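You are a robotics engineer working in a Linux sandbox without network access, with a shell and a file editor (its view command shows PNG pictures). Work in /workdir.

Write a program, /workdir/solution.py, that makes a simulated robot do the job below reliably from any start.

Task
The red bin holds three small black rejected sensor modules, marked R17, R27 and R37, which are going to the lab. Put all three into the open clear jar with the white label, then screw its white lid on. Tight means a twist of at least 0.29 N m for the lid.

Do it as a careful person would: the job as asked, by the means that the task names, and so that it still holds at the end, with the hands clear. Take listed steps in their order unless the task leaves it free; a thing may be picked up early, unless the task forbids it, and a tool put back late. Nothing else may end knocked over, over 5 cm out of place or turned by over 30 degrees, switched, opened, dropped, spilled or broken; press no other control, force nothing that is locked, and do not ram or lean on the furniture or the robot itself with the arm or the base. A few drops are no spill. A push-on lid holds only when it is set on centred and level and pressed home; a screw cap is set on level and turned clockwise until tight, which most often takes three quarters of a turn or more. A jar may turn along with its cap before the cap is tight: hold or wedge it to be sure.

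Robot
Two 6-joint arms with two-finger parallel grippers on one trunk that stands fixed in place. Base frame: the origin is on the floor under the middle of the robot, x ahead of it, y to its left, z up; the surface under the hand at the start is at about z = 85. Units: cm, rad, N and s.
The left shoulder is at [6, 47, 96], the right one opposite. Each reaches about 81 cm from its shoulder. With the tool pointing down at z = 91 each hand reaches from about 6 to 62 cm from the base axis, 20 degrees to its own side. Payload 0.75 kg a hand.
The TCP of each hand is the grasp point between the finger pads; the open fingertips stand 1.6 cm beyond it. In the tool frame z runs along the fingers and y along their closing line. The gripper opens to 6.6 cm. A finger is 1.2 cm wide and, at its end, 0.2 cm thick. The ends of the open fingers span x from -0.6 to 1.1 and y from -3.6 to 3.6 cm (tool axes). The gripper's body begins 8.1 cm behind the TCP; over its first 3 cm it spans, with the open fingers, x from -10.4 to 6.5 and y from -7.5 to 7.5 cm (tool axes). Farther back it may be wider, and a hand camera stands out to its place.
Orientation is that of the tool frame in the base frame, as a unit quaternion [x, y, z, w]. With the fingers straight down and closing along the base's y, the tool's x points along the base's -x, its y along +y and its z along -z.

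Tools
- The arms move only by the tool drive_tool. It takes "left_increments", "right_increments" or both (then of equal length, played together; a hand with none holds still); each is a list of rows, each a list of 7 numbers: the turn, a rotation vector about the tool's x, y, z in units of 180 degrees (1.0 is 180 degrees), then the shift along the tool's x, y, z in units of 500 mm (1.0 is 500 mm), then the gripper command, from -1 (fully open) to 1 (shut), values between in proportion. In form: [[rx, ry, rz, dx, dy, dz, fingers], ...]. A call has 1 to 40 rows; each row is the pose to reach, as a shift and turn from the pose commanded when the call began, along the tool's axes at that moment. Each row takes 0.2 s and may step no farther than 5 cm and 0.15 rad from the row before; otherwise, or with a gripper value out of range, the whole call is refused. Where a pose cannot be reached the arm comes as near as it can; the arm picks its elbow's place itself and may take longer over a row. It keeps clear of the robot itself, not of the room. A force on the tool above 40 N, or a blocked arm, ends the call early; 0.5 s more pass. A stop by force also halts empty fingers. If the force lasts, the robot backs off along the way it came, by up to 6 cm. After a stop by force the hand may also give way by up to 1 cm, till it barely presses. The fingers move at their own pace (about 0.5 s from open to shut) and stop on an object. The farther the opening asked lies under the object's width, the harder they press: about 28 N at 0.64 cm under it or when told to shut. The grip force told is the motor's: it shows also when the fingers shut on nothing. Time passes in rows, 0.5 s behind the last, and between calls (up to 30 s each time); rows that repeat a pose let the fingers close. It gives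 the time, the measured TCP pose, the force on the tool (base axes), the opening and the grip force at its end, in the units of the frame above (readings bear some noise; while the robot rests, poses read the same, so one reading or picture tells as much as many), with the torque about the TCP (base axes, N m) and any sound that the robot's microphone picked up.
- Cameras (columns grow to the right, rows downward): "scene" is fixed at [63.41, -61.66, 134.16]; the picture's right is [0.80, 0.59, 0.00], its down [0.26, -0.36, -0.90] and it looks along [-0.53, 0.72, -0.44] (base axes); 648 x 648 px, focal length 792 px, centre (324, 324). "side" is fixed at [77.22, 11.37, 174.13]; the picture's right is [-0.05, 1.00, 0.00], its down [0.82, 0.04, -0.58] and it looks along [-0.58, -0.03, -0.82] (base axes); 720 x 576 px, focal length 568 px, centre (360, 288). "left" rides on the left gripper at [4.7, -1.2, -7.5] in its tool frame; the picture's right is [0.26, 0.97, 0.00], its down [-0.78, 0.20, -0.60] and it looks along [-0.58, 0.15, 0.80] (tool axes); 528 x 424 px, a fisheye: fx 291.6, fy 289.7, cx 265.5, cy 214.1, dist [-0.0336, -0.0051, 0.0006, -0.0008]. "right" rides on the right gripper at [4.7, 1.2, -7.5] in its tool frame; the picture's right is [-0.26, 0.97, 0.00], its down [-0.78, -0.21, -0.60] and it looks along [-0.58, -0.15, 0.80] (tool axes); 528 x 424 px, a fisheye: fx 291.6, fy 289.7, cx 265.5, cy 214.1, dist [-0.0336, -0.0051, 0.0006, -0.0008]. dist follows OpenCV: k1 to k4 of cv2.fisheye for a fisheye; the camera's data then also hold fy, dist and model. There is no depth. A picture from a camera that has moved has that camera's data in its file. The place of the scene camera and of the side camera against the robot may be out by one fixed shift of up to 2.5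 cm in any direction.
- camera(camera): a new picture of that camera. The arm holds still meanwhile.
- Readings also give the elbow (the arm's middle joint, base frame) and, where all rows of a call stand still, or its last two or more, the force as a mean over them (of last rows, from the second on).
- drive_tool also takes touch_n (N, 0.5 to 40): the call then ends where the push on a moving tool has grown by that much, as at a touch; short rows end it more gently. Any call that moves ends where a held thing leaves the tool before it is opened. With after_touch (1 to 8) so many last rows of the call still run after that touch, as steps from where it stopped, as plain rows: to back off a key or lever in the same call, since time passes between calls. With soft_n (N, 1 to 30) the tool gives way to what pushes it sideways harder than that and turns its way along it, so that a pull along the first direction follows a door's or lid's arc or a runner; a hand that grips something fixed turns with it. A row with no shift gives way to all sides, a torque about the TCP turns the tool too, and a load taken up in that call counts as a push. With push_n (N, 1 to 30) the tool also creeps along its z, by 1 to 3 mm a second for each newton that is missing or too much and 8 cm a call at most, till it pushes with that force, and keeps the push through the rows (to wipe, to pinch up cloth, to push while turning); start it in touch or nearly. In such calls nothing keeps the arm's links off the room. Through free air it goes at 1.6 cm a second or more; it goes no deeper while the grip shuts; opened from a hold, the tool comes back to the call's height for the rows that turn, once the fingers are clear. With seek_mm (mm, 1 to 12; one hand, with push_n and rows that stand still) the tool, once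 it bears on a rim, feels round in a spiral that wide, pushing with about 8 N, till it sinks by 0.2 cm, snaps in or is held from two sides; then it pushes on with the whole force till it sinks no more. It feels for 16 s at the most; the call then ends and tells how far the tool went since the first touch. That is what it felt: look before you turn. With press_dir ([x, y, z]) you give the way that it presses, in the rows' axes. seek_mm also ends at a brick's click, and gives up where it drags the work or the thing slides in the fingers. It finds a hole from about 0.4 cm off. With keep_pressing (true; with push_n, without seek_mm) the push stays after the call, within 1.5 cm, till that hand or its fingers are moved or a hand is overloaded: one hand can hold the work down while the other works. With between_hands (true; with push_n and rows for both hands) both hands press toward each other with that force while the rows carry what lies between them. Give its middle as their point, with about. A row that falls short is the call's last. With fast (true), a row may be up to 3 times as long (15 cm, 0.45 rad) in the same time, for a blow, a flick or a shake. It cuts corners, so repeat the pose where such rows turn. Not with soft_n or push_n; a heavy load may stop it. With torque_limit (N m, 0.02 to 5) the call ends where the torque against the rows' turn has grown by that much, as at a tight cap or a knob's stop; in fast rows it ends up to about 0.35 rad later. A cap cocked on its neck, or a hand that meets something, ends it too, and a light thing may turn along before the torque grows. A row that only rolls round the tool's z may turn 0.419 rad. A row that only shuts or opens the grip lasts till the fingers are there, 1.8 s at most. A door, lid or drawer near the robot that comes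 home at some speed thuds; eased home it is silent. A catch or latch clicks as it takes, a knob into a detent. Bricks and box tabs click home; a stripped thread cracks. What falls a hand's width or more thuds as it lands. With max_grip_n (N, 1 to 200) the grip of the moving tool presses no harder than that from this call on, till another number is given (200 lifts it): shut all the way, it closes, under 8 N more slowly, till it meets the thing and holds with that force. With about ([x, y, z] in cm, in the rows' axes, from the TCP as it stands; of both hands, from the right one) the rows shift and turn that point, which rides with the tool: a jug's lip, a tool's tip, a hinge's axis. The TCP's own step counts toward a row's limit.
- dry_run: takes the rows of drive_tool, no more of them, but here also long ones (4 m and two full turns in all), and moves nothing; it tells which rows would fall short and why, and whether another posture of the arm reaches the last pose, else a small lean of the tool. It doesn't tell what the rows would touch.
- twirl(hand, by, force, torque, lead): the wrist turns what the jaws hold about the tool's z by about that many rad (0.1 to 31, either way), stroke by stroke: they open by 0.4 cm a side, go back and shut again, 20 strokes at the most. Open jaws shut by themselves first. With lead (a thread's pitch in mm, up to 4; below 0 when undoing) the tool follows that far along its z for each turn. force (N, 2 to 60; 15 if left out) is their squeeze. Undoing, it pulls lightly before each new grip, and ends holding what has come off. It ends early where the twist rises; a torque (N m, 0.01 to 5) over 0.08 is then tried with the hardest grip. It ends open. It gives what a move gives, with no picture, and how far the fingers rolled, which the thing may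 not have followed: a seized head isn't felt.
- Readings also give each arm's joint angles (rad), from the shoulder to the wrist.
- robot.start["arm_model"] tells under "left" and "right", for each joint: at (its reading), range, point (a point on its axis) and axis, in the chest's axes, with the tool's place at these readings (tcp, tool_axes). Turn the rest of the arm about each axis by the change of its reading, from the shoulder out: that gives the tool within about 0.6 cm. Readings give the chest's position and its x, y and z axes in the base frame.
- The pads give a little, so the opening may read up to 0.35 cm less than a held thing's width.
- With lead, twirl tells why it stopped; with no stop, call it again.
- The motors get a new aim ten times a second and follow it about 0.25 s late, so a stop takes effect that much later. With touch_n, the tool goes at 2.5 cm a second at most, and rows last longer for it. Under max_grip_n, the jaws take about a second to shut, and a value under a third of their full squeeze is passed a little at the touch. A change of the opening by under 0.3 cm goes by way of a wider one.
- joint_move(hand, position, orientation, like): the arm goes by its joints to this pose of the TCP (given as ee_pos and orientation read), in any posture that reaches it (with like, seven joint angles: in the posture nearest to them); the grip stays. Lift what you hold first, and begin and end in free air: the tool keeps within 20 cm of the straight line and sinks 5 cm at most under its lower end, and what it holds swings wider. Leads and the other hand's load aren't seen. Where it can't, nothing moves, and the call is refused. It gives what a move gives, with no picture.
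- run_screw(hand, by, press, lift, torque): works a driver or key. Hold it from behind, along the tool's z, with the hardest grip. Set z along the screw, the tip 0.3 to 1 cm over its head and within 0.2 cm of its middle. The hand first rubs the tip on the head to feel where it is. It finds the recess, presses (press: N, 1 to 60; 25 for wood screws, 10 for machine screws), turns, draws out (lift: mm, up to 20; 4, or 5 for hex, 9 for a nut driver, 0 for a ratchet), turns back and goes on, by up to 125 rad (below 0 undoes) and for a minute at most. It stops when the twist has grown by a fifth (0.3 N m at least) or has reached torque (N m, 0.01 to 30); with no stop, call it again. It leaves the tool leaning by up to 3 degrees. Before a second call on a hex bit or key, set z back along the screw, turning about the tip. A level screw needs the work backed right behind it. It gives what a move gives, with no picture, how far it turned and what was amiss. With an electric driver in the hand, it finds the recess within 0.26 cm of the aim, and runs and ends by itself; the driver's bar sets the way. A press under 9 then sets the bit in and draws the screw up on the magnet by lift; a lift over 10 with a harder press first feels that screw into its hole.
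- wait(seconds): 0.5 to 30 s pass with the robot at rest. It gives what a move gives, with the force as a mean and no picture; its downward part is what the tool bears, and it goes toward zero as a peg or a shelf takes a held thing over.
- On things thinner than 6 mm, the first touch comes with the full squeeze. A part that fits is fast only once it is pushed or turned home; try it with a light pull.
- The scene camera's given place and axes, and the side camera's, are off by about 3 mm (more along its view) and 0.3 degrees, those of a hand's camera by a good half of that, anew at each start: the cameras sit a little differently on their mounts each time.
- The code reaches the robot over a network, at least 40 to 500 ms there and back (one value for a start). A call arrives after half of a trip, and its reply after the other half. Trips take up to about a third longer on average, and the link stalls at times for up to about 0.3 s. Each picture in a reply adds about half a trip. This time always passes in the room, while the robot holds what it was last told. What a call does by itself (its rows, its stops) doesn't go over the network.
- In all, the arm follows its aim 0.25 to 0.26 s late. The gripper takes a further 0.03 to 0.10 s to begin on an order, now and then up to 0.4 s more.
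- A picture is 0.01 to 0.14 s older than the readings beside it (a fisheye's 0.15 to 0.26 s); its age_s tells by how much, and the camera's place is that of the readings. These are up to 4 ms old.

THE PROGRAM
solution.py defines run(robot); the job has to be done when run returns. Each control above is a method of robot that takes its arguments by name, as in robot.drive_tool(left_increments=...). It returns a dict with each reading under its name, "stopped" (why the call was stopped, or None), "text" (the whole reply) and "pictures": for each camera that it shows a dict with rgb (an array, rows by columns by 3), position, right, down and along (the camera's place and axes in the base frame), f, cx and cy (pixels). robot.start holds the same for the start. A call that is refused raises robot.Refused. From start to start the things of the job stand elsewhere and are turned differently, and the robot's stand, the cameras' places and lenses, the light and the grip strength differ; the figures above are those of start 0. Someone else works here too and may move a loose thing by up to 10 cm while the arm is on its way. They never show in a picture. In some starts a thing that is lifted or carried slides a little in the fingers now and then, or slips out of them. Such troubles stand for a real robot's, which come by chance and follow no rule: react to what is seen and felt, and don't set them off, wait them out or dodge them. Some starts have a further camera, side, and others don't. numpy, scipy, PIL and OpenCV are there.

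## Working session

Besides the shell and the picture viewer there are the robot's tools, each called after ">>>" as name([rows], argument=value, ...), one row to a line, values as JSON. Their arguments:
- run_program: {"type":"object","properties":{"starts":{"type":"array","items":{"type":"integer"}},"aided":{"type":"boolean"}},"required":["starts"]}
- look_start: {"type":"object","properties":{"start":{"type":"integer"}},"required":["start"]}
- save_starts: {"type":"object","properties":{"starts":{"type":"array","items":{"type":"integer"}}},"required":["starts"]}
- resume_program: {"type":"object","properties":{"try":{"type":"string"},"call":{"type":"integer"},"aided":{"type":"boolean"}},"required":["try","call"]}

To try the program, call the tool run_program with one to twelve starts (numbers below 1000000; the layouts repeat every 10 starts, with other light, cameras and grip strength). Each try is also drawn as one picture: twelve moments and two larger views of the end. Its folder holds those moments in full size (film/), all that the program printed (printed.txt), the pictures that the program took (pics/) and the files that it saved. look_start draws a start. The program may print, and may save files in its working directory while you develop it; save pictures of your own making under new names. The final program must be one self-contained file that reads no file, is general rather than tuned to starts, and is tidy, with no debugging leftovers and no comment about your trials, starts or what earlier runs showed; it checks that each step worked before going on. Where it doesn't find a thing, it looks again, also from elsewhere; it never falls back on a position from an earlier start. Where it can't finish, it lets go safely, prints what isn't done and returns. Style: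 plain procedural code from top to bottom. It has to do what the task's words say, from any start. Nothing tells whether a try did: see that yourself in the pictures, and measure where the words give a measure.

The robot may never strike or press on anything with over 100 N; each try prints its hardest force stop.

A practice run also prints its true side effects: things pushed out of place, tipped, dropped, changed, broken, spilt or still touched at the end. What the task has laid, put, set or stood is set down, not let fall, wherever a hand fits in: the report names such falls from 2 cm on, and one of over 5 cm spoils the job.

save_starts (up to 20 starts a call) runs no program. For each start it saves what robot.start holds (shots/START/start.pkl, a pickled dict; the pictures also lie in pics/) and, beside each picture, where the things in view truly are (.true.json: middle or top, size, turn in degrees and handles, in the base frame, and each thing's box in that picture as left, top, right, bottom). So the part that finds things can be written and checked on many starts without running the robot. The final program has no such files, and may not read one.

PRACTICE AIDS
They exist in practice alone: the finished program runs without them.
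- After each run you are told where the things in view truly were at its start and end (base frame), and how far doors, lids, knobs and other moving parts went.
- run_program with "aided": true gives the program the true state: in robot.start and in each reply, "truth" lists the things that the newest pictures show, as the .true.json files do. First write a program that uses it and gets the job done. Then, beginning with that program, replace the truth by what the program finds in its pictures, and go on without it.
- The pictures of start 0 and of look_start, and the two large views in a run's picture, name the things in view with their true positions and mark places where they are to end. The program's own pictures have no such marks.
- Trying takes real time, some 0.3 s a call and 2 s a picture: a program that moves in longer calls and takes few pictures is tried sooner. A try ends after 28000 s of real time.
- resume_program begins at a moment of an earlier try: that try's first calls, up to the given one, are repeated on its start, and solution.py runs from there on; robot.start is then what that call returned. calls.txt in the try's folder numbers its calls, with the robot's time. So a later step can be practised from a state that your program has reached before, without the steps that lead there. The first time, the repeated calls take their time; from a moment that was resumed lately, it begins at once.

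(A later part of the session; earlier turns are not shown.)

```bash
cd /workdir && ls -la . src dev && wc -l src/*.py && cat src/a_base.py src/b_cam.py
```

```text
.:
total 88
drwxr-xr-x  8 agent agent  4096 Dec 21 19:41 .
drwxr-xr-x 22 root  root   4096 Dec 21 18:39 ..
drwxr-xr-x  2 agent agent  4096 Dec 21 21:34 dev
drwxr-xr-x  2 agent agent  4096 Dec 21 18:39 pics
drwxr-xr-x 25 agent agent  4096 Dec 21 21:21 runs
drwxr-xr-x 22 agent agent  4096 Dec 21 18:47 shots
-rw-r--r--  1 agent agent 55481 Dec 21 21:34 solution.py
drwxr-xr-x  2 agent agent  4096 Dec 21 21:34 src
drwxr-xr-x  3 agent agent  4096 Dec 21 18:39 start0

dev:
total 14880
drwxr-xr-x 2 agent agent    4096 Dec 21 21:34 .
drwxr-xr-x 8 agent agent    4096 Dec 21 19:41 ..
-rw-r--r-- 1 agent agent     645 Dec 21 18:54 a1.py
-rw-r--r-- 1 agent agent     800 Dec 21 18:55 a2.py
-rw-r--r-- 1 agent agent    1129 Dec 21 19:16 a5.py
-rw-r--r-- 1 agent agent    2502 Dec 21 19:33 a6.py
-rw-r--r-- 1 agent agent    1970 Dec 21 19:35 a7.py
-rw-r--r-- 1 agent agent    6785 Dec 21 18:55 ba.py
-rw-r--r-- 1 agent agent     242 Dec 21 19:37 c1.py
-rw-r--r-- 1 agent agent     664 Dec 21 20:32 c2.py
-rw-r--r-- 1 agent agent     517 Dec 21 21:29 c3.py
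-rw-r--r-- 1 agent agent    2096 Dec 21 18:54 cam.py
-rw-r--r-- 1 agent agent     802 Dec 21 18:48 crop.py
-rw-r--r-- 1 agent agent    2638 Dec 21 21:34 dbg.py
-rw-r--r-- 1 agent agent     944 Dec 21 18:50 exp1.py
-rw-r--r-- 1 agent agent     823 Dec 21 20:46 exp10.py
-rw-r--r-- 1 agent agent    1346 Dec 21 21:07 exp11.py
-rw-r--r-- 1 agent agent    2053 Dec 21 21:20 exp12.py
-rw-r--r-- 1 agent agent     806 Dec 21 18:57 exp2.py
-rw-r--r-- 1 agent agent    1170 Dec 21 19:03 exp3.py
-rw-r--r-- 1 agent agent    1154 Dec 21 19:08 exp4.py
-rw-r--r-- 1 agent agent    1185 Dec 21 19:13 exp5.py
-rw-r--r-- 1 agent agent    1206 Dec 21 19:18 exp6.py
-rw-r--r-- 1 agent agent    1476 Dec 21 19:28 exp7.py
-rw-r--r-- 1 agent agent    2319 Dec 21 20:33 exp8.py
-rw-r--r-- 1 agent agent    1018 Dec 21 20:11 exp9.py
-rw-r--r-- 1 agent agent    1270 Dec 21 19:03 fitq.py
-rw-r--r-- 1 agent agent     841 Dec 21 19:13 kin.py
-rw-r--r-- 1 agent agent    1299 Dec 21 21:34 lg.py
-rw-r--r-- 1 agent agent    1904 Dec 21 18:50 lib0.py
-rw-r--r-- 1 agent agent    1719 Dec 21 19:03 lib1.py
-rw-r--r-- 1 agent agent 1003507 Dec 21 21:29 m1.png
-rw-r--r-- 1 agent agent 3202723 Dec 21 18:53 m2.png
-rw-r--r-- 1 agent agent 3143220 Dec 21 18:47 m3.png
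-rwxr-xr-x 1 agent agent     452 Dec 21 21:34 mk
-rw-r--r-- 1 agent agent     663 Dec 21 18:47 mont.py
-rw-r--r-- 1 agent agent    6174 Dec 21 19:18 mot.py
-rw-r--r-- 1 agent agent 3856463 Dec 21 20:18 s8_32.pkl
-rw-r--r-- 1 agent agent 3856456 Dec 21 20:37 s8_33.pkl
-rw-r--r-- 1 agent agent     668 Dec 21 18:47 summ.py
-rw-r--r-- 1 agent agent    1242 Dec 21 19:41 t1.py
-rw-r--r-- 1 agent agent     925 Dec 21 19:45 t2.py
-rw-r--r-- 1 agent agent    1497 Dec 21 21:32 t3.py
-rw-r--r-- 1 agent agent    1439 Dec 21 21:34 t4.py

src:
total 72
drwxr-xr-x 2 agent agent  4096 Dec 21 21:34 .
drwxr-xr-x 8 agent agent  4096 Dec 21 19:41 ..
-rw-r--r-- 1 agent agent  6089 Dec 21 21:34 a_base.py
-rw-r--r-- 1 agent agent  9675 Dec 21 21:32 b_cam.py
-rw-r--r-- 1 agent agent  9651 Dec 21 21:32 c_find.py
-rw-r--r-- 1 agent agent  9223 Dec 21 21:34 d_move.py
-rw-r--r-- 1 agent agent 17951 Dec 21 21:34 e_job.py
  161 src/a_base.py
  191 src/b_cam.py
  181 src/c_find.py
  207 src/d_move.py
  455 src/e_job.py
 1195 total
"""Put the three rejected modules from the red bin into the clear jar and screw its lid on.

Lengths are in cm and places in the base frame. Angles handed to aim() are in degrees, all others in rad.
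"""
from types import SimpleNamespace

import cv2
import numpy as np
from scipy.optimize import minimize
from scipy.spatial import ConvexHull
from scipy.spatial.transform import Rotation

TABLE = 85.0
UP = np.array([0.0, 0.0, 1.0])

# Sizes of the things.
JAR_RADIUS, JAR_HEIGHT, MOUTH_RADIUS = 2.8, 8.8, 2.1
LID_RADIUS, LID_HEIGHT = 2.6, 1.5
MODULES, MODULE_HEIGHT = 3, 0.9
BIN_CORNERS = np.array([[x, y * side, z] for side in (-1, 1) for x, y, z in [
    (9.25, 4.2, 5.0), (-5.0, 4.2, 5.0), (-9.25, 3.9, 2.4), (-8.2, 3.9, 0.0), (9.2, 3.9, 0.0)]])
BIN_OUTSIDE, BIN_INSIDE, BIN_FLOOR = np.array([9.25, 4.2]), np.array([8.5, 3.7]), 0.3

# Circles to find things by: the white ring round the jar's neck, and the lid's top on the table and on the jar.
RING = SimpleNamespace(radius=2.5, tube=0.15, height=7.25)
LYING_LID = SimpleNamespace(radius=LID_RADIUS, tube=0.0, height=LID_HEIGHT)
SCREWED_LID = SimpleNamespace(radius=LID_RADIUS, tube=0.0, height=JAR_HEIGHT + 0.4)

# The part of the table that is searched.
AREA = (18, -46), (68, 38)

# Twists in N m: what counts as tight, and what is aimed for.
TIGHT, SNUG = 0.29, 0.45

# The arms. A soft joint trails its command by LAG, plus or minus FRICTION as it moves.
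JOINTS = [0, 1, 3, 4, 5, 6]
LAG = np.radians([0, -1.3, -0.36, 0, 0, 0])
FRICTION = np.radians([0.12, 0.98, 0.30, 0.13, 0.16, 0.2])
OPEN = 6.6
PAD = np.array([0.3, 0.0, 1.15])
CLEAR = TABLE + JAR_HEIGHT + 2.7

# Distances from shoulder to wrist: up to which an arm works with ease, and the most that is asked of it.
EASY, FAR = 55.5, 57.5

# Outermost points of a hand in the tool frame: fingertips, knuckles, rail and the two cameras.
HAND = np.array([[x, y * side, z] for side in (-1, 1) for x, y, z in [
    (-0.2, 3.5, 1.6), (0.8, 3.5, 1.6), (-2.3, 6.2, -4.2), (2.7, 6.2, -4.2), (-2.3, 7.5, -8.1), (2.3, 7.5, -8.1),
    (6.5, 2.3, -7.0), (6.5, 2.3, -9.5), (-11, 2.1, -9.5), (-11, 2.1, -13.5)]])

# How far an arm may be from its readings: joint offsets, shift, and turn and shift of its camera.
ARM_ERROR = np.r_[np.radians([1, 1, 1.5, 3, 3, 3]), [0.3] * 3, np.radians([0.2] * 3), [0.12] * 3]
HAND_VIEW_ERROR = np.r_[np.radians([0.15] * 3), [0.1] * 3]
FIXED_VIEW_ERROR = np.r_[np.radians([0.3] * 3), [2.0] * 3]

world = SimpleNamespace()


class GiveUp(Exception):
    """A step cannot be done."""


class Slipped(Exception):
    """What a hand held has left its fingers."""


# ---------------------------------------------------------------- kinematics

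def turn(vector):
    return Rotation.from_rotvec(vector).as_matrix()


def turn_of(matrix):
    return Rotation.from_matrix(matrix).as_rotvec()


def aim(yaw, tilt=0.0, sideways=0.0):
    """Tool axes with the fingers down, then leaned by tilt toward the bearing yaw and sideways to its left."""
    return turn(UP * np.radians(yaw)) @ turn(np.radians([sideways, -tilt, 0])) @ np.diag([-1.0, 1.0, -1.0])


def make_arm(start, name):
    model = start["arm_model"][name]
    chest = np.array(start["chest position"])
    axes = np.array(model["axis"])[JOINTS]
    return SimpleNamespace(
        name=name, axes=axes / np.linalg.norm(axes, axis=1, keepdims=True),
        points=np.array(model["point"])[JOINTS] + chest, at=np.array(model["at"])[JOINTS],
        limits=np.array(model["range"])[JOINTS], tcp=np.array(model["tcp"]) + chest,
        tool=turn(turn_of(np.array(model["tool_axes"]).T)),
        error=np.zeros(len(ARM_ERROR)), slack=LAG.copy(), grip=-1.0, parked=False)


def forward(arm, q):
    """The tool's place, axes and Jacobian at these joint angles, by the arm's model."""
    R, t, axes, points = np.eye(3), np.zeros(3), [], []
    for axis, point, Q in zip(arm.axes, arm.points, turn(arm.axes * (q - arm.at)[:, None])):
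        axes.append(R @ axis)
        points.append(R @ point + t)
        t = t + R @ (point - Q @ point)
        R = R @ Q
    p = R @ arm.tcp + t
    return p, R @ arm.tool, np.vstack([np.cross(axes, p - np.array(points)).T, np.array(axes).T])


def true_forward(arm, q):
    """The same for joint readings, with the arm's measured errors."""
    p, R, J = forward(arm, q + arm.error[:6])
    return p + arm.error[6:9], R, J


def inverse(arm, p, R, q):
    """Joint readings near q that bring the tool to a pose, and how far they fall short of it."""
    weight = np.array([1, 1, 1, 20, 20, 20.0])
    for _ in range(40):
        p0, R0, J = true_forward(arm, q)
        miss, J = np.r_[p - p0, turn_of(R @ R0.T)] * weight, J * weight[:, None]
        if np.abs(miss).max() < 5e-3:
            break
        step = np.linalg.solve(J.T @ J + 0.3 * np.eye(6), J.T @ miss)
        q = np.clip(q + step * min(1, 0.3 / np.abs(step).max()), arm.limits[:, 0] + 0.03, arm.limits[:, 1] - 0.03)
    return q, np.abs(miss).max()


def joints(arm):
    return np.array(world.reading[arm.name + "_joint angles"])[JOINTS]


def pose(arm):
    return true_forward(arm, joints(arm))[:2]


def width(arm):
    return world.reading[arm.name + "_gripper_width"]


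def stretch(arm, p, R):
    """How far the wrist is from the shoulder with the tool at this pose."""
    return np.linalg.norm(p - R[:, 2] * np.linalg.norm(arm.tcp - arm.points[4]) - arm.points[1])


def heading(arm, p):
    """The bearing of a place from the arm's shoulder, in degrees."""
    return np.degrees(np.arctan2(p[1] - arm.points[0, 1], p[0] - arm.points[0, 0]))


def level(bearing):
    return np.array([np.cos(np.radians(bearing)), np.sin(np.radians(bearing)), 0.0])


def apart(a, b):
    """The level distance between places."""
    return np.linalg.norm((a - b)[..., :2], axis=-1)


def finger_corners(opening, side):
    """Corners of one finger in the tool frame."""
    sections = [(1.6, -0.2, 0.8, 0.2), (-4.2, -2.3, 2.7, 2.8), (-8.1, -2.3, 2.7, 3.0)]
    return np.array([[x, side * (opening / 2 + y), z]
                     for z, x0, x1, thick in sections for x in (x0, x1) for y in (0, thick)])


# ---------------------------------------------------------------- cameras

def make_view(picture, arm=None):
    """A picture with its camera's model; a hand's camera is placed by that arm's joints."""
    view = SimpleNamespace(
        rgb=np.ascontiguousarray(picture["rgb"]), arm=arm, error=np.zeros(6),
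        given_p=np.array(picture["position"], float),
        given_R=turn(turn_of(np.stack([picture["right"], picture["down"], picture["along"]], 1))),
        focal=np.array([picture["f"], picture.get("fy", picture["f"])]),
        centre=np.array([picture["cx"], picture["cy"]]),
        lens=np.r_[picture["dist"][::-1], 1] if picture.get("model") == "fisheye" else None)
    view.q = joints(arm) if arm else None
    place_view(view)
    view.clear = cv2.erode(np.ones(view.rgb.shape[:2], np.uint8), np.ones((7, 7), np.uint8), borderValue=0)
    if arm:
        p, R = pose(arm)
        for side in (-1, 1):
            view.clear[covered(view, p + finger_corners(width(arm), side) @ R.T)] = 0
        view.clear[pixel_rays(view) @ view.R[:, 2] < 0.54] = 0
        view.clear = cv2.erode(view.clear, np.ones((9, 9), np.uint8))
    return view


def place_view(view):
    """Set where the camera truly was; returns how its turn and shift depend on the arm's errors."""
    p, R, slope = view.given_p, view.given_R, None
    if view.arm:
        p0, R0, _ = forward(view.arm, view.q)
        p1, R1, J = true_forward(view.arm, view.q)
        p = p1 + R1 @ (R0.T @ (p - p0) + view.arm.error[12:])
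        R = R1 @ turn(view.arm.error[9:12]) @ R0.T @ R
        none = np.zeros((3, 3))
        slope = np.block([[J[3:], none, R1, none], [J[:3] + np.cross(J[3:].T, p - p1).T, np.eye(3), none, R1]])
    view.p, view.R = p + view.error[3:], turn(view.error[:3]) @ R
    return slope


def project(view, points):
    local = (np.asarray(points, float) - view.p) @ view.R
    if view.lens is None:
        return local[..., :2] / np.maximum(local[..., 2:], 1e-3) * view.focal + view.centre
    off = np.hypot(local[..., 0], local[..., 1]) + 1e-9
    angle = np.minimum(np.arctan2(off, local[..., 2]), 1.5)
    return local[..., :2] * (angle * np.polyval(view.lens, angle ** 2) / off)[..., None] * view.focal + view.centre


def rays(view, pixels):
    flat = (np.asarray(pixels, float) - view.centre) / view.focal
    off = np.linalg.norm(flat, axis=-1, keepdims=True) + 1e-9
    angle = np.arctan(off)
    if view.lens is not None:
        for _ in range(6):
            angle = off / np.polyval(view.lens, angle ** 2)
    return np.concatenate([flat * np.sin(angle) / off, np.cos(angle)], -1) @ view.R.T


def pixel_rays(view):
    return rays(view, np.indices(view.rgb.shape[:2])[::-1].transpose(1, 2, 0))


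def on_plane(view, pixels, z):
    ray = rays(view, pixels)
    return view.p + ray * (z - view.p[2]) / ray[..., 2:]


def covered(view, corners):
    """Which pixels a convex body covers."""
    planes = ConvexHull(corners).equations
    slope = pixel_rays(view)[::2, ::2] @ planes[:, :3].T
    reach = -(planes[:, :3] @ view.p + planes[:, 3]) / np.where(slope == 0, 1e-9, slope)
    hit = np.where(slope < 0, reach, 0).max(-1) < np.where(slope > 0, reach, np.inf).min(-1)
    return cv2.resize(hit.astype(np.uint8), view.rgb.shape[1::-1], interpolation=cv2.INTER_NEAREST) > 0


def sample(image, pixels, smooth=cv2.INTER_LINEAR):
    pixels = pixels.astype(np.float32)
    return cv2.remap(image, pixels[..., 0], pixels[..., 1], smooth)


def plane_grid(low, high, z, per_cm):
    """Points of a level plane, x down the rows and y along the columns."""
    x, y = (np.arange(low[i], high[i], 1 / per_cm) for i in (0, 1))
    return np.stack(np.broadcast_arrays(x[:, None], y[None, :], z), -1)


def sharpness(view, points):
    """Pixels that a level cm takes up at these points, the worse way round."""
    way = points - view.p
    return view.focal[0] * np.abs(way[..., 2]) / (way ** 2).sum(-1)


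# ---------------------------------------------------------------- calibration

def match_marks(views, search):
    """Find marks on the table again in the other views: their places and the (view, mark, pixel) sightings."""
    per_cm, half = 6, 9
    span = int(search * per_cm)
    grid = plane_grid((16, -62), (88, 52), TABLE, per_cm)
    maps, usable = [], []
    for view in views:
        pixels = project(view, grid)
        grey = np.log(np.maximum(sample(view.rgb[..., 1].astype(np.float32), pixels, cv2.INTER_CUBIC), 0) + 20)
        maps.append(cv2.GaussianBlur(grey, (0, 0), 1) - cv2.GaussianBlur(grey, (0, 0), 5))
        seen = sample(view.clear, pixels, cv2.INTER_NEAREST) * (sharpness(view, grid) > 2)
        usable.append(cv2.erode(seen, np.ones((17, 17), np.uint8)))
    marks, sightings = [], []
    for i, view in enumerate(views):
        inner = np.pad(usable[i][half + span:-half - span, half + span:-half - span], half + span)
        corners = cv2.goodFeaturesToTrack(maps[i], 70, 0.003, 12, mask=inner, blockSize=7)
        for col, row in [] if corners is None else corners[:, 0].astype(int):
            patch = maps[i][row - half:row + half + 1, col - half:col + half + 1]
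            found = []
            for j, other in enumerate(views):
                if j == i or not usable[j][row, col]:
                    continue
                window = maps[j][row - half - span:row + half + span + 1, col - half - span:col + half + span + 1]
                peak = lone_peak(cv2.matchTemplate(window, patch, cv2.TM_CCOEFF_NORMED))
                if peak is not None and usable[j][row + int(peak[0]) - span, col + int(peak[1]) - span]:
                    found.append((j, len(marks), *project(other, grid[row, col] + np.r_[(peak - span) / per_cm, 0])))
            if found:
                sightings += [(i, len(marks), *project(view, grid[row, col]))] + found
                marks.append(grid[row, col])
    return np.array(marks), np.array(sightings)


def lone_peak(score):
    """Row and column of the one clear peak of a correlation, or None."""
    _, best, _, (col, row) = cv2.minMaxLoc(score)
    if best < 0.8 or min(row, col) == 0 or max(row, col) == len(score) - 1:
        return None
    before, after = score[[row - 1, row], [col, col - 1]], score[[row + 1, row], [col, col + 1]]
    score[max(0, row - 4):row + 5, max(0, col - 4):col + 5] = 0
    if score.max() > best - 0.1:
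        return None
    return np.array([row, col]) + 0.5 * (before - after) / (before + after - 2 * best - 1e-9)


def adjust(views, marks, sightings):
    """Bundle adjustment of the arms' errors, the views and the marks; returns the good sightings per view."""
    arms, count, size = [world.left, world.right], len(views), len(ARM_ERROR)
    which, mark = sightings[:, 0].astype(int), sightings[:, 1].astype(int)
    local = np.zeros((len(sightings), 3))
    for i, view in enumerate(views):
        local[which == i] = rays(view, sightings[which == i, 2:]) @ view.R
    focal = np.array([view.focal[0] for view in views])[which, None]
    spread = np.concatenate([ARM_ERROR] * 2 + [HAND_VIEW_ERROR if view.arm else FIXED_VIEW_ERROR for view in views])
    for round_ in range(24):
        chain = np.c_[np.zeros((6 * count, 2 * size)), np.eye(6 * count)]
        for i, view in enumerate(views):
            slope = place_view(view)
            if view.arm:
                first = size * (view.arm is world.right)
                chain[6 * i:6 * i + 6, first:first + size] = slope
        way = marks[mark] - np.array([view.p for view in views])[which]
        distance = np.linalg.norm(way, axis=1, keepdims=True)
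        way /= distance
        seen = np.einsum("nij,nj->ni", np.array([view.R for view in views])[which], local)
        miss = (way - seen) * focal
        by_mark = (np.eye(3) - way[:, :, None] * way[:, None, :]) * (focal / distance)[..., None]
        by_view = np.concatenate([np.cross(np.eye(3), seen[:, None, :] * focal[..., None]), -by_mark], 2)
        weight = 2 / (1 + (miss ** 2).sum(1) / max(0.7, 8 * 0.7 ** round_) ** 2)
        rows = np.concatenate([by_view, by_mark, miss[..., None]], 2)
        normal = np.zeros((len(marks), count, 10, 10))
        normal[mark, which] = weight[:, None, None] * rows.transpose(0, 2, 1) @ rows
        views_part, marks_part = normal.sum(0), normal.sum(1)
        both = normal[:, :, :6, 6:9].reshape(len(marks), 6 * count, 3)

        # Marks lie on the table or above it, never under it.
        height = marks[:, 2] - TABLE
        band = max(0.08, 0.7 * 0.8 ** round_) * np.where(height > 0, 1, 3)
        hold = 1 / band.min() ** 2 / (1 + (height / band) ** 2) ** 2 + 0.05
        marks_part[:, 8, 8] += hold
        marks_part[:, 8, 9] += hold * height

        solve_marks = np.linalg.inv(marks_part[:, 6:9, 6:9] + 1e-3 * np.eye(3))
        reduced = both @ solve_marks
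        matrix = -np.tensordot(reduced, both, ([0, 2], [0, 2]))
        for i in range(count):
            matrix[6 * i:6 * i + 6, 6 * i:6 * i + 6] += views_part[i, :6, :6]
        gradient = views_part[:, :6, 9].ravel() - np.einsum("nik,nk->i", reduced, marks_part[:, 6:9, 9])
        errors = np.concatenate([item.error for item in arms + views])
        step = -np.linalg.solve(chain.T @ matrix @ chain + np.diag(spread ** -2),
                                chain.T @ gradient + errors / spread ** 2)
        marks -= np.einsum("nij,nj->ni", solve_marks, marks_part[:, 6:9, 9] + both.transpose(0, 2, 1) @ (chain @ step))
        for item in arms + views:
            item.error, step = item.error + step[:len(item.error)], step[len(item.error):]
    for view in views:
        place_view(view)
    return np.bincount(which[np.linalg.norm(miss, axis=1) < 1.5], minlength=count)
```

```bash
cd /workdir && cat src/c_find.py src/d_move.py
```

```text
# ---------------------------------------------------------------- finding round things

def edges_of(view):
    """A smoothed logarithm of the picture, and how sure an edge each pixel is."""
    if not hasattr(view, "edges"):
        smooth = cv2.GaussianBlur(np.log(view.rgb.astype(np.float32) + 25), (0, 0), 0.9)
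        power = sum(cv2.Sobel(smooth, -1, dx, 1 - dx, scale=1 / 8) ** 2 for dx in (0, 1)).sum(2)
        view.edges = smooth, power / (power + 8 * np.median(power[view.clear > 0]) + 1e-5)
    return view.edges


def circle_votes(views, grid, radii):
    """For each point of a level grid, how well the views show circles of these radii round it (1 at best)."""
    per_cm = 1 / (grid[1, 0, 0] - grid[0, 0, 0])
    half = int(max(radii) * per_cm) + 3
    across = (np.arange(-half, half + 1)[:, None] + 1j * np.arange(-half, half + 1)) / per_cm
    ring = sum(np.exp(-((np.abs(across) - radius) * per_cm / 0.8) ** 2) for radius in radii)
    ring /= ring.sum()
    facing = ring * np.exp(2j * np.angle(across))
    votes, seen = np.zeros(grid.shape[:2], complex), np.zeros(grid.shape[:2])
    for view in views:
        smooth, sure = edges_of(view)
        pixels = project(view, grid)
        flat = sample(smooth, pixels)
        way = ((cv2.Sobel(flat, -1, 0, 1) + 1j * cv2.Sobel(flat, -1, 1, 0)) ** 2).sum(2)
        visible = sample(view.clear, pixels, cv2.INTER_NEAREST) * np.clip(sharpness(view, grid) / 3 - 0.5, 0, 1)
        votes += way / (np.abs(way) + 1e-9) * sample(sure, pixels) * visible
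        seen += visible
    score = cv2.filter2D(votes.real, -1, facing.real) + cv2.filter2D(votes.imag, -1, facing.imag)
    return score / (cv2.filter2D(seen, -1, ring) + 0.1 * len(views))


def circle_support(view, centres, circle, axes):
    """Edge contrast along a circle (or both sides of a thin ring) round each centre, and the share in sight."""
    angle = np.linspace(0, 2 * np.pi, 72, endpoint=False)
    points = centres[:, None] + circle.radius * np.c_[np.cos(angle), np.sin(angle)] @ axes[:, :2].T
    middle = project(view, points)
    along = np.roll(middle, 1, 1) - np.roll(middle, -1, 1)
    along /= np.linalg.norm(along, axis=2, keepdims=True)
    across = along[..., ::-1] * [1, -1]
    wide = circle.tube * view.focal[0] / np.linalg.norm(points - view.p, axis=2, keepdims=True)
    smooth, total, seen = edges_of(view)[0], [], []
    for pixels in [middle + wide * across, middle - wide * across] if circle.tube else [middle]:
        step = [np.abs(sample(smooth, pixels + way) - sample(smooth, pixels - way)).sum(2) for way in (across, along)]
        visible = sample(view.clear, pixels, cv2.INTER_NEAREST)
        total.append(visible * (step[0] - step[1]) / (step[0] + step[1] + 0.2))
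        seen.append(visible)
    return np.mean(total, (0, 2)), np.mean(seen, (0, 2))


def fit_circle(views, guess, circle, reach, axes=np.eye(3)):
    """The centre of the best circle within about reach of the guess, and its contrast (1 at best)."""
    centre = np.array(guess, float)
    sight = (centre - views[-1].p) / np.linalg.norm(centre - views[-1].p)
    right = np.cross(views[-1].R[:, 1], sight)
    right /= np.linalg.norm(right)
    basis = np.array([right, np.cross(sight, right), sight])
    for side, depth, count in ((reach, min(reach, 0.8), int(reach / 0.07) | 1), (0.12, 0.4, 7), (0.04, 0.12, 7)):
        moves = np.meshgrid(*[np.linspace(-side, side, count)] * 2, np.linspace(-depth, depth, 7))
        centres = centre + np.stack(moves, -1).reshape(-1, 3) @ basis
        total, seen = np.sum([circle_support(view, centres, circle, axes) for view in views], 0)
        best = total.argmax()
        centre = centres[best]
    return centre, total[best] / max(seen[best], 0.4)


def find_circle(views, circle, avoid=None):
    """The place on the table under the best such circle in the views, or None."""
    grid = plane_grid(*AREA, TABLE + circle.height, 8)
    votes = circle_votes(views, grid, {circle.radius - circle.tube, circle.radius + circle.tube})
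    if avoid is not None:
        votes[apart(grid, avoid) < JAR_RADIUS] = 0
    if votes.max() < 0.35:
        return None
    centre, _ = fit_circle(views, grid[np.unravel_index(votes.argmax(), votes.shape)], circle, 0.3)
    return np.r_[centre[:2], TABLE]


def refind_circle(view, circle, place):
    """The place under a circle that is expected over this place, from one near view, or None."""
    expected = place + UP * circle.height
    centre, contrast = fit_circle([view], expected, circle, 1.3)
    if contrast < 0.25:
        return None
    # One view tells the direction well and the distance badly, so take that from the known height.
    sight, trust = centre - view.p, np.array([1, 1, 9])
    centre += sight * ((expected - centre) * trust @ sight) / (sight * trust @ sight)
    return np.r_[centre[:2], TABLE]


# ---------------------------------------------------------------- finding the bin and the modules

def disc(size):
    return cv2.getStructuringElement(cv2.MORPH_ELLIPSE, (int(size) | 1,) * 2)


def flattened(view, grid):
    """The view laid on a level grid: colours, what is in sight, what is red and what is dark."""
    pixels = project(view, grid)
    per_cm = 1 / (grid[1, 0, 0] - grid[0, 0, 0])
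    rgb = sample(view.rgb, pixels)
    visible = (sample(view.clear, pixels, cv2.INTER_NEAREST) > 0) & (sharpness(view, grid) > 3)
    bright = np.where(visible, rgb[..., 0], np.median(view.rgb[view.clear > 0, 0])).astype(np.uint8)
    return SimpleNamespace(
        visible=visible, red=visible & (rgb[..., 0] > 1.45 * rgb[..., 1:].max(2) + 8),
        dark=visible & (bright < 0.5 * cv2.medianBlur(bright, int(5 * per_cm) | 1)))


def outlines(mask):
    return cv2.findContours(mask.astype(np.uint8), cv2.RETR_EXTERNAL, cv2.CHAIN_APPROX_NONE)[0]


def box_of(outline, grid):
    """Centre, bearing of the long side, length and breadth of the box round an outline on a grid."""
    corners = cv2.boxPoints(cv2.minAreaRect(outline))[:, ::-1] * (grid[1, 0, 0] - grid[0, 0, 0])
    short, long = sorted((corners[1] - corners[0], corners[2] - corners[1]), key=np.linalg.norm)
    return (grid[0, 0] + np.r_[corners.mean(0), 0], np.degrees(np.arctan2(long[1], long[0])),
            np.linalg.norm(long), np.linalg.norm(short))


def find_bin(views):
    """The red bin's place and axes (x toward its high end) by its outline in the views, or None."""
    per_cm = 8
    grid = plane_grid(*AREA, TABLE, per_cm)
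    flats = [flattened(view, grid) for view in views]
    red, seen = sum(flat.red * 1 for flat in flats), sum(flat.visible * 1 for flat in flats)
    outline = max(outlines(red > 0.6 * seen), key=cv2.contourArea, default=None)
    if outline is None or cv2.contourArea(outline) < 70 * per_cm ** 2:
        return None
    sums = [(view, np.where(flat.red, 1, -1.0 * flat.visible)) for view, flat in zip(views, flats) if flat.red.any()]

    def mismatch(guess):
        corners = np.r_[guess[:2], TABLE] + BIN_CORNERS @ turn(UP * guess[2] / 6).T
        total = 0
        for view, agree in sums:
            shadow = view.p + (corners - view.p) * (TABLE - view.p[2]) / (corners[:, 2:] - view.p[2])
            hull = cv2.convexHull(((shadow - grid[0, 0])[:, 1::-1] * per_cm * 16).astype(np.int32))
            inside = cv2.fillConvexPoly(np.zeros(agree.shape, np.uint8), hull, 1, shift=4)
            total -= cv2.mean(agree, inside)[0] * cv2.countNonZero(inside)
        return total

    centre, bearing, _, _ = box_of(outline, grid)
    starts = [np.r_[centre[:2], 6 * np.radians(bearing + flip)] for flip in (0, 180)]
    best = min((minimize(mismatch, start, method="Nelder-Mead", options=dict(
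        initial_simplex=start + np.r_[np.zeros((1, 3)), np.eye(3)], xatol=0.02, fatol=5)) for start in starts),
        key=lambda fit: fit.fun).x
    return SimpleNamespace(place=np.r_[best[:2], TABLE], axes=turn(UP * best[2] / 6))


def in_bin(points, half_size):
    return (np.abs((points - world.bin.place) @ world.bin.axes[:, :2]) < half_size).all(-1)


def dark_things(views):
    """Places on the table where something dark lies from the start: trays, tools and holes."""
    grid = plane_grid(*AREA, TABLE + 0.5, 4)
    flats = [flattened(view, grid) for view in views]
    dark = sum(flat.dark * 1 for flat in flats) > 0.3 * sum(flat.visible * 1 for flat in flats)
    return grid[cv2.morphologyEx(dark.astype(np.uint8), cv2.MORPH_OPEN, np.ones((3, 3), np.uint8)) > 0]


def find_modules(view, around, radius):
    """The rejected modules near a place: blobs on the bin's floor, or new dark ones on the table."""
    per_cm = 14
    grid = plane_grid(around[:2] - radius, around[:2] + radius, TABLE + 0.65, per_cm)
    flat = flattened(view, grid)
    foreign = flat.dark | (in_bin(grid, BIN_INSIDE) & flat.visible & ~flat.red)
    foreign = cv2.morphologyEx(foreign.astype(np.uint8), cv2.MORPH_CLOSE, disc(0.3 * per_cm))
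    whole = cv2.erode(flat.visible.astype(np.uint8), disc(5), borderValue=0)
    found = []
    for outline in outlines(foreign):
        place, bearing, length, breadth = box_of(outline, grid)
        if not (1.3 < length < 4 and 0.8 < breadth < 2.9 and whole[outline[:, 0, 1], outline[:, 0, 0]].all()):
            continue
        inside = in_bin(place, BIN_INSIDE)
        solid = cv2.contourArea(outline) / per_cm ** 2 > max(1.1, 0.45 * length * breadth)
        if solid and (inside or (apart(world.dark, place).min(initial=9) > 1.2 and apart(world.jar, place) > 3)):
            found.append(SimpleNamespace(place=np.r_[place[:2], TABLE + BIN_FLOOR * inside], bearing=bearing))
    return sorted(found, key=lambda module: apart(module.place, around))


# ---------------------------------------------------------------- moving

def send(arm, commands, **options):
    """Drive through these joint commands; returns why the call was stopped, or None."""
    p0, R0, _ = forward(arm, joints(arm) + arm.slack)
    rows = []
    for command in commands:
        p, R, _ = forward(arm, command)
        rows.append([float(v) for v in (*turn_of(R0.T @ R) / np.pi, *R0.T @ (p - p0) / 50, arm.grip)])
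    world.reading = world.robot.drive_tool(**{arm.name + "_increments": rows}, **options)
    stop = world.reading["stopped"]
    if stop:
        arm.slack = LAG.copy()
        if "left the tool" in stop:
            raise Slipped
    return stop


def follow(arm, path, lean=False):
    """Go along a path of joint readings, leading each joint by its friction. With lean the lead stays on."""
    start = last = joints(arm)
    side, commands = np.zeros(6), []
    for q in path:
        moving = np.abs(q - last) > np.radians(0.05)
        side, last = np.where(moving, np.sign(q - last), side), np.where(moving, q, last)
        commands.append(q + LAG + side * FRICTION)
    commands += [commands[-1]] * 3 + ([] if lean else [path[-1] + LAG])
    stop = send(arm, commands)
    q = joints(arm)
    if lean and not stop:
        arm.slack = commands[-1] - q
    elif not stop:
        moved = (q - start) * side > np.radians(0.15)
        arm.slack = np.where(moved, LAG, LAG + side * np.minimum((path[-1] - q) * side, 0))
    return stop


def trace(arm, legs, lean=False):
    """Move the tool along straight legs, each a (place, axes, rows), in one go."""
    (p0, R0), path = pose(arm), [joints(arm)]
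    for p, R, count in legs:
        swivel = turn_of(R @ R0.T)
        for part in np.arange(1, count + 1) / count:
            path.append(inverse(arm, p0 + (p - p0) * part, turn(swivel * part) @ R0, path[-1])[0])
        p0, R0 = p, R
    return follow(arm, path[1:], lean)


def move(arm, p, R, step=2.5, within=None, lean=False):
    """Move the tool in a straight line, and again while it ends farther off than within; returns how far off."""
    for _ in range(4 if within else 1):
        p0, R0 = pose(arm)
        count = np.ceil(max(np.linalg.norm(p - p0) / step, np.linalg.norm(turn_of(R @ R0.T)) / 0.09))
        stop = trace(arm, [(p, R, int(np.clip(count, 1, 35)))], lean)
        if stop or not within or np.abs(pose(arm)[0] - p).max() < within:
            break
    return np.linalg.norm(pose(arm)[0] - p)


def nudge(arm, change):
    """Add to the joint commands, whatever the arm leans on."""
    count = int(np.ceil(np.abs(change).max() / 0.1))
    start, command = joints(arm), joints(arm) + arm.slack
    if not send(arm, [command + change * min(1, row / count) for row in range(1, count + 4)]):
        arm.slack = command + change - joints(arm)
    return joints(arm) - start


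def lowest(arm, q):
    p, R, _ = true_forward(arm, q)
    return p[2] + (HAND @ R[2]).min()


def aloft(arm, p, R):
    """The place at or over p where the hand clears everything on the table, drawn in if that is out of reach."""
    p = np.r_[p[:2], max(p[2], CLEAR - (HAND @ R[2]).min())]
    while stretch(arm, p, R) > FAR - 0.5:
        p -= 0.25 * level(heading(arm, p))
    return p


def travel(arm, p, R):
    """Rise clear of everything on the table, swing over by the joints, and end aloft of the pose."""
    if lowest(arm, joints(arm)) < CLEAR - 0.7:
        move(arm, aloft(arm, *pose(arm)), pose(arm)[1])
    p = aloft(arm, p, R)
    bearing, yaw = heading(arm, p), np.degrees(np.arctan2(-R[0, 1], R[1, 1]))
    seed = np.array([np.radians(bearing) * arm.axes[0, 2], 0.3, 1.5, 0, 1.3 - 1.4 * np.arccos(min(1, -R[2, 2])),
                     np.radians((bearing - yaw + 180) % 360 - 180) * arm.axes[0, 2] * -1])
    start, goal = joints(arm), inverse(arm, p, R, seed)[0]
    count = max(2, int(np.ceil(np.abs(goal - start) @ [20, 20, 16, 10, 11, 9])))
    path = np.linspace(start, goal, count + 1)[1:]
    for q in path[:-1]:
        q[1] -= max(0, CLEAR - 0.7 - lowest(arm, q)) / abs(true_forward(arm, q)[2][2, 1])
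    for part in np.array_split(path, -(-count // 35)):
        if follow(arm, part):
            raise GiveUp(f"the {arm.name} arm was stopped on its way")
    arm.parked = False


def park(arm):
    if not arm.parked:
        side = 1 if arm is world.left else -1
        travel(arm, np.array([21, 35 * side, 108.0]), aim(-35 * side))
        arm.parked = True


def other(arm):
    return world.right if arm is world.left else world.left


def fingers(arm, opening, force=200):
    """Set the opening (0 shuts the grip with that force); returns the opening read."""
    arm.grip = float(np.clip(1 - 2 * opening / OPEN, -1, 1))
    send(arm, [joints(arm) + arm.slack], max_grip_n=force)
    return width(arm)


def look(arm):
    """A new picture from this arm's hand."""
    world.reading = world.robot.wait(seconds=0.5)
    if arm.grip > 0.99 and width(arm) < 0.4:
        raise Slipped
    return make_view(world.robot.camera(camera=arm.name)["pictures"][arm.name], arm)


def touch_down(arm, p, R):
    """Lower the tool to a little under p until it bears on something; returns the height where it stopped."""
    move(arm, p - 0.55 * UP, R, step=0.4, lean=True)
    return pose(arm)[0][2]


# ---------------------------------------------------------------- room for the hands

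def hand_points(opening):
    """Points all over the fingers and the corners of the rest of the hand, in the tool frame."""
    points = [HAND[HAND[:, 2] < -5]]
    for side in (-1, 1):
        corners = finger_corners(opening, side)
        points.append(np.linspace(corners[:4], corners[4:8], 12).reshape(-1, 3))
        points.append(np.linspace(corners[4:8], corners[8:], 4).reshape(-1, 3))
    return np.vstack(points)


def is_clear(points, margin, things):
    """Whether the points keep this far from the named things."""
    floor = np.full(len(points), -np.inf)
    if "bin" in things:
        along = (points - world.bin.place) @ world.bin.axes[:, 0]
        wall = in_bin(points, BIN_OUTSIDE + margin) & ~in_bin(points, BIN_INSIDE - margin)
        floor = np.where(wall, np.interp(along, BIN_CORNERS[[2, 1], 0], BIN_CORNERS[[2, 1], 2]), floor)
    if "jar" in things:
        floor = np.where(apart(points, world.jar) < JAR_RADIUS + margin, JAR_HEIGHT + 0.4, floor)
    if "mouth" in things:
        floor = np.where(np.abs(apart(points, world.jar) - MOUTH_RADIUS - 0.2) < 0.2 + margin, JAR_HEIGHT, floor)
    if "lid" in things:
        floor = np.where(apart(points, world.lid) < LID_RADIUS + margin, np.maximum(floor, LID_HEIGHT), floor)
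    if "holder" in things:
        p, R = pose(world.left)
        back, aside = (points - p) @ -np.cross(UP, -R[:, 1]), np.abs((points - p) @ R[:, 1])
        floor = np.where((back > -2 - margin) & (aside < 7.5 + margin), np.where(back > 3, 22, JAR_HEIGHT), floor)
    return (points[:, 2] > TABLE + floor + margin).all()


def plan_grasp(arm, point, opening, yaws, leans, things, margin):
    """The easiest tool axes that bring the pads to a point, from (yaw, cost) and (tilt, sideways) choices."""
    points, choices = hand_points(opening) - PAD, []
    for yaw, yaw_cost in yaws:
        roll = abs((yaw - heading(arm, point) + 180) % 360 - 180)
        for tilt, sideways in leans if roll < 150 else []:
            R = aim(yaw, tilt, sideways)
            reach = max(stretch(arm, point - R @ PAD - back * R[:, 2], R) for back in (0, 4))
            if reach < FAR + 0.7:
                choices.append((yaw_cost + abs(tilt) / 20 + abs(sideways) / 10 + roll / 100 + max(0, reach - EASY), R))
    for _, R in sorted(choices, key=lambda choice: choice[0]):
        placed = point + points @ R.T
        if placed[points[:, 2] < -3, 2].min() > TABLE + 1 and is_clear(placed, margin, things):
            return R
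    return None


def hold_pose(jar):
    """Where the left hand holds a jar on this place from the side, and the level way it comes in along."""
    bearing = heading(world.left, jar)
    return jar + 5.4 * UP - 0.2 * level(bearing), aim(bearing, 76), level(bearing)


def can_work_at(jar, margin=0.0):
    """Whether both hands reach a jar on this place with ease, and the left one has room to hold it."""
    p, R, inward = hold_pose(jar)
    hand = p + hand_points(OPEN) @ R.T
    return (30 < stretch(world.right, jar + 13 * UP, aim(0)) < EASY - margin
            and stretch(world.left, jar + 12 * UP, aim(heading(world.left, jar), 50)) < EASY - margin
            and is_clear(np.vstack([hand - back * inward for back in (0, 3, 6)]), 0.8 + margin, ["bin", "lid"]))


def work_place():
    """The nearest free place where the jar can be worked on."""
    spots = plane_grid(world.jar[:2] - 24, world.jar[:2] + 24, TABLE, 1).reshape(-1, 3)
    rim = JAR_RADIUS * np.array([level(bearing) for bearing in range(0, 360, 30)])
    for spot in sorted(spots[spots[:, 0] > world.front], key=lambda spot: apart(spot, world.jar)):
        if (can_work_at(spot, 0.7) and is_clear(spot + rim, 3, ["bin", "lid"])
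                and (apart(world.dark, spot) < JAR_RADIUS + 1).sum() < 25):
            return spot
    raise GiveUp("there is no place for the jar that both hands reach")
```

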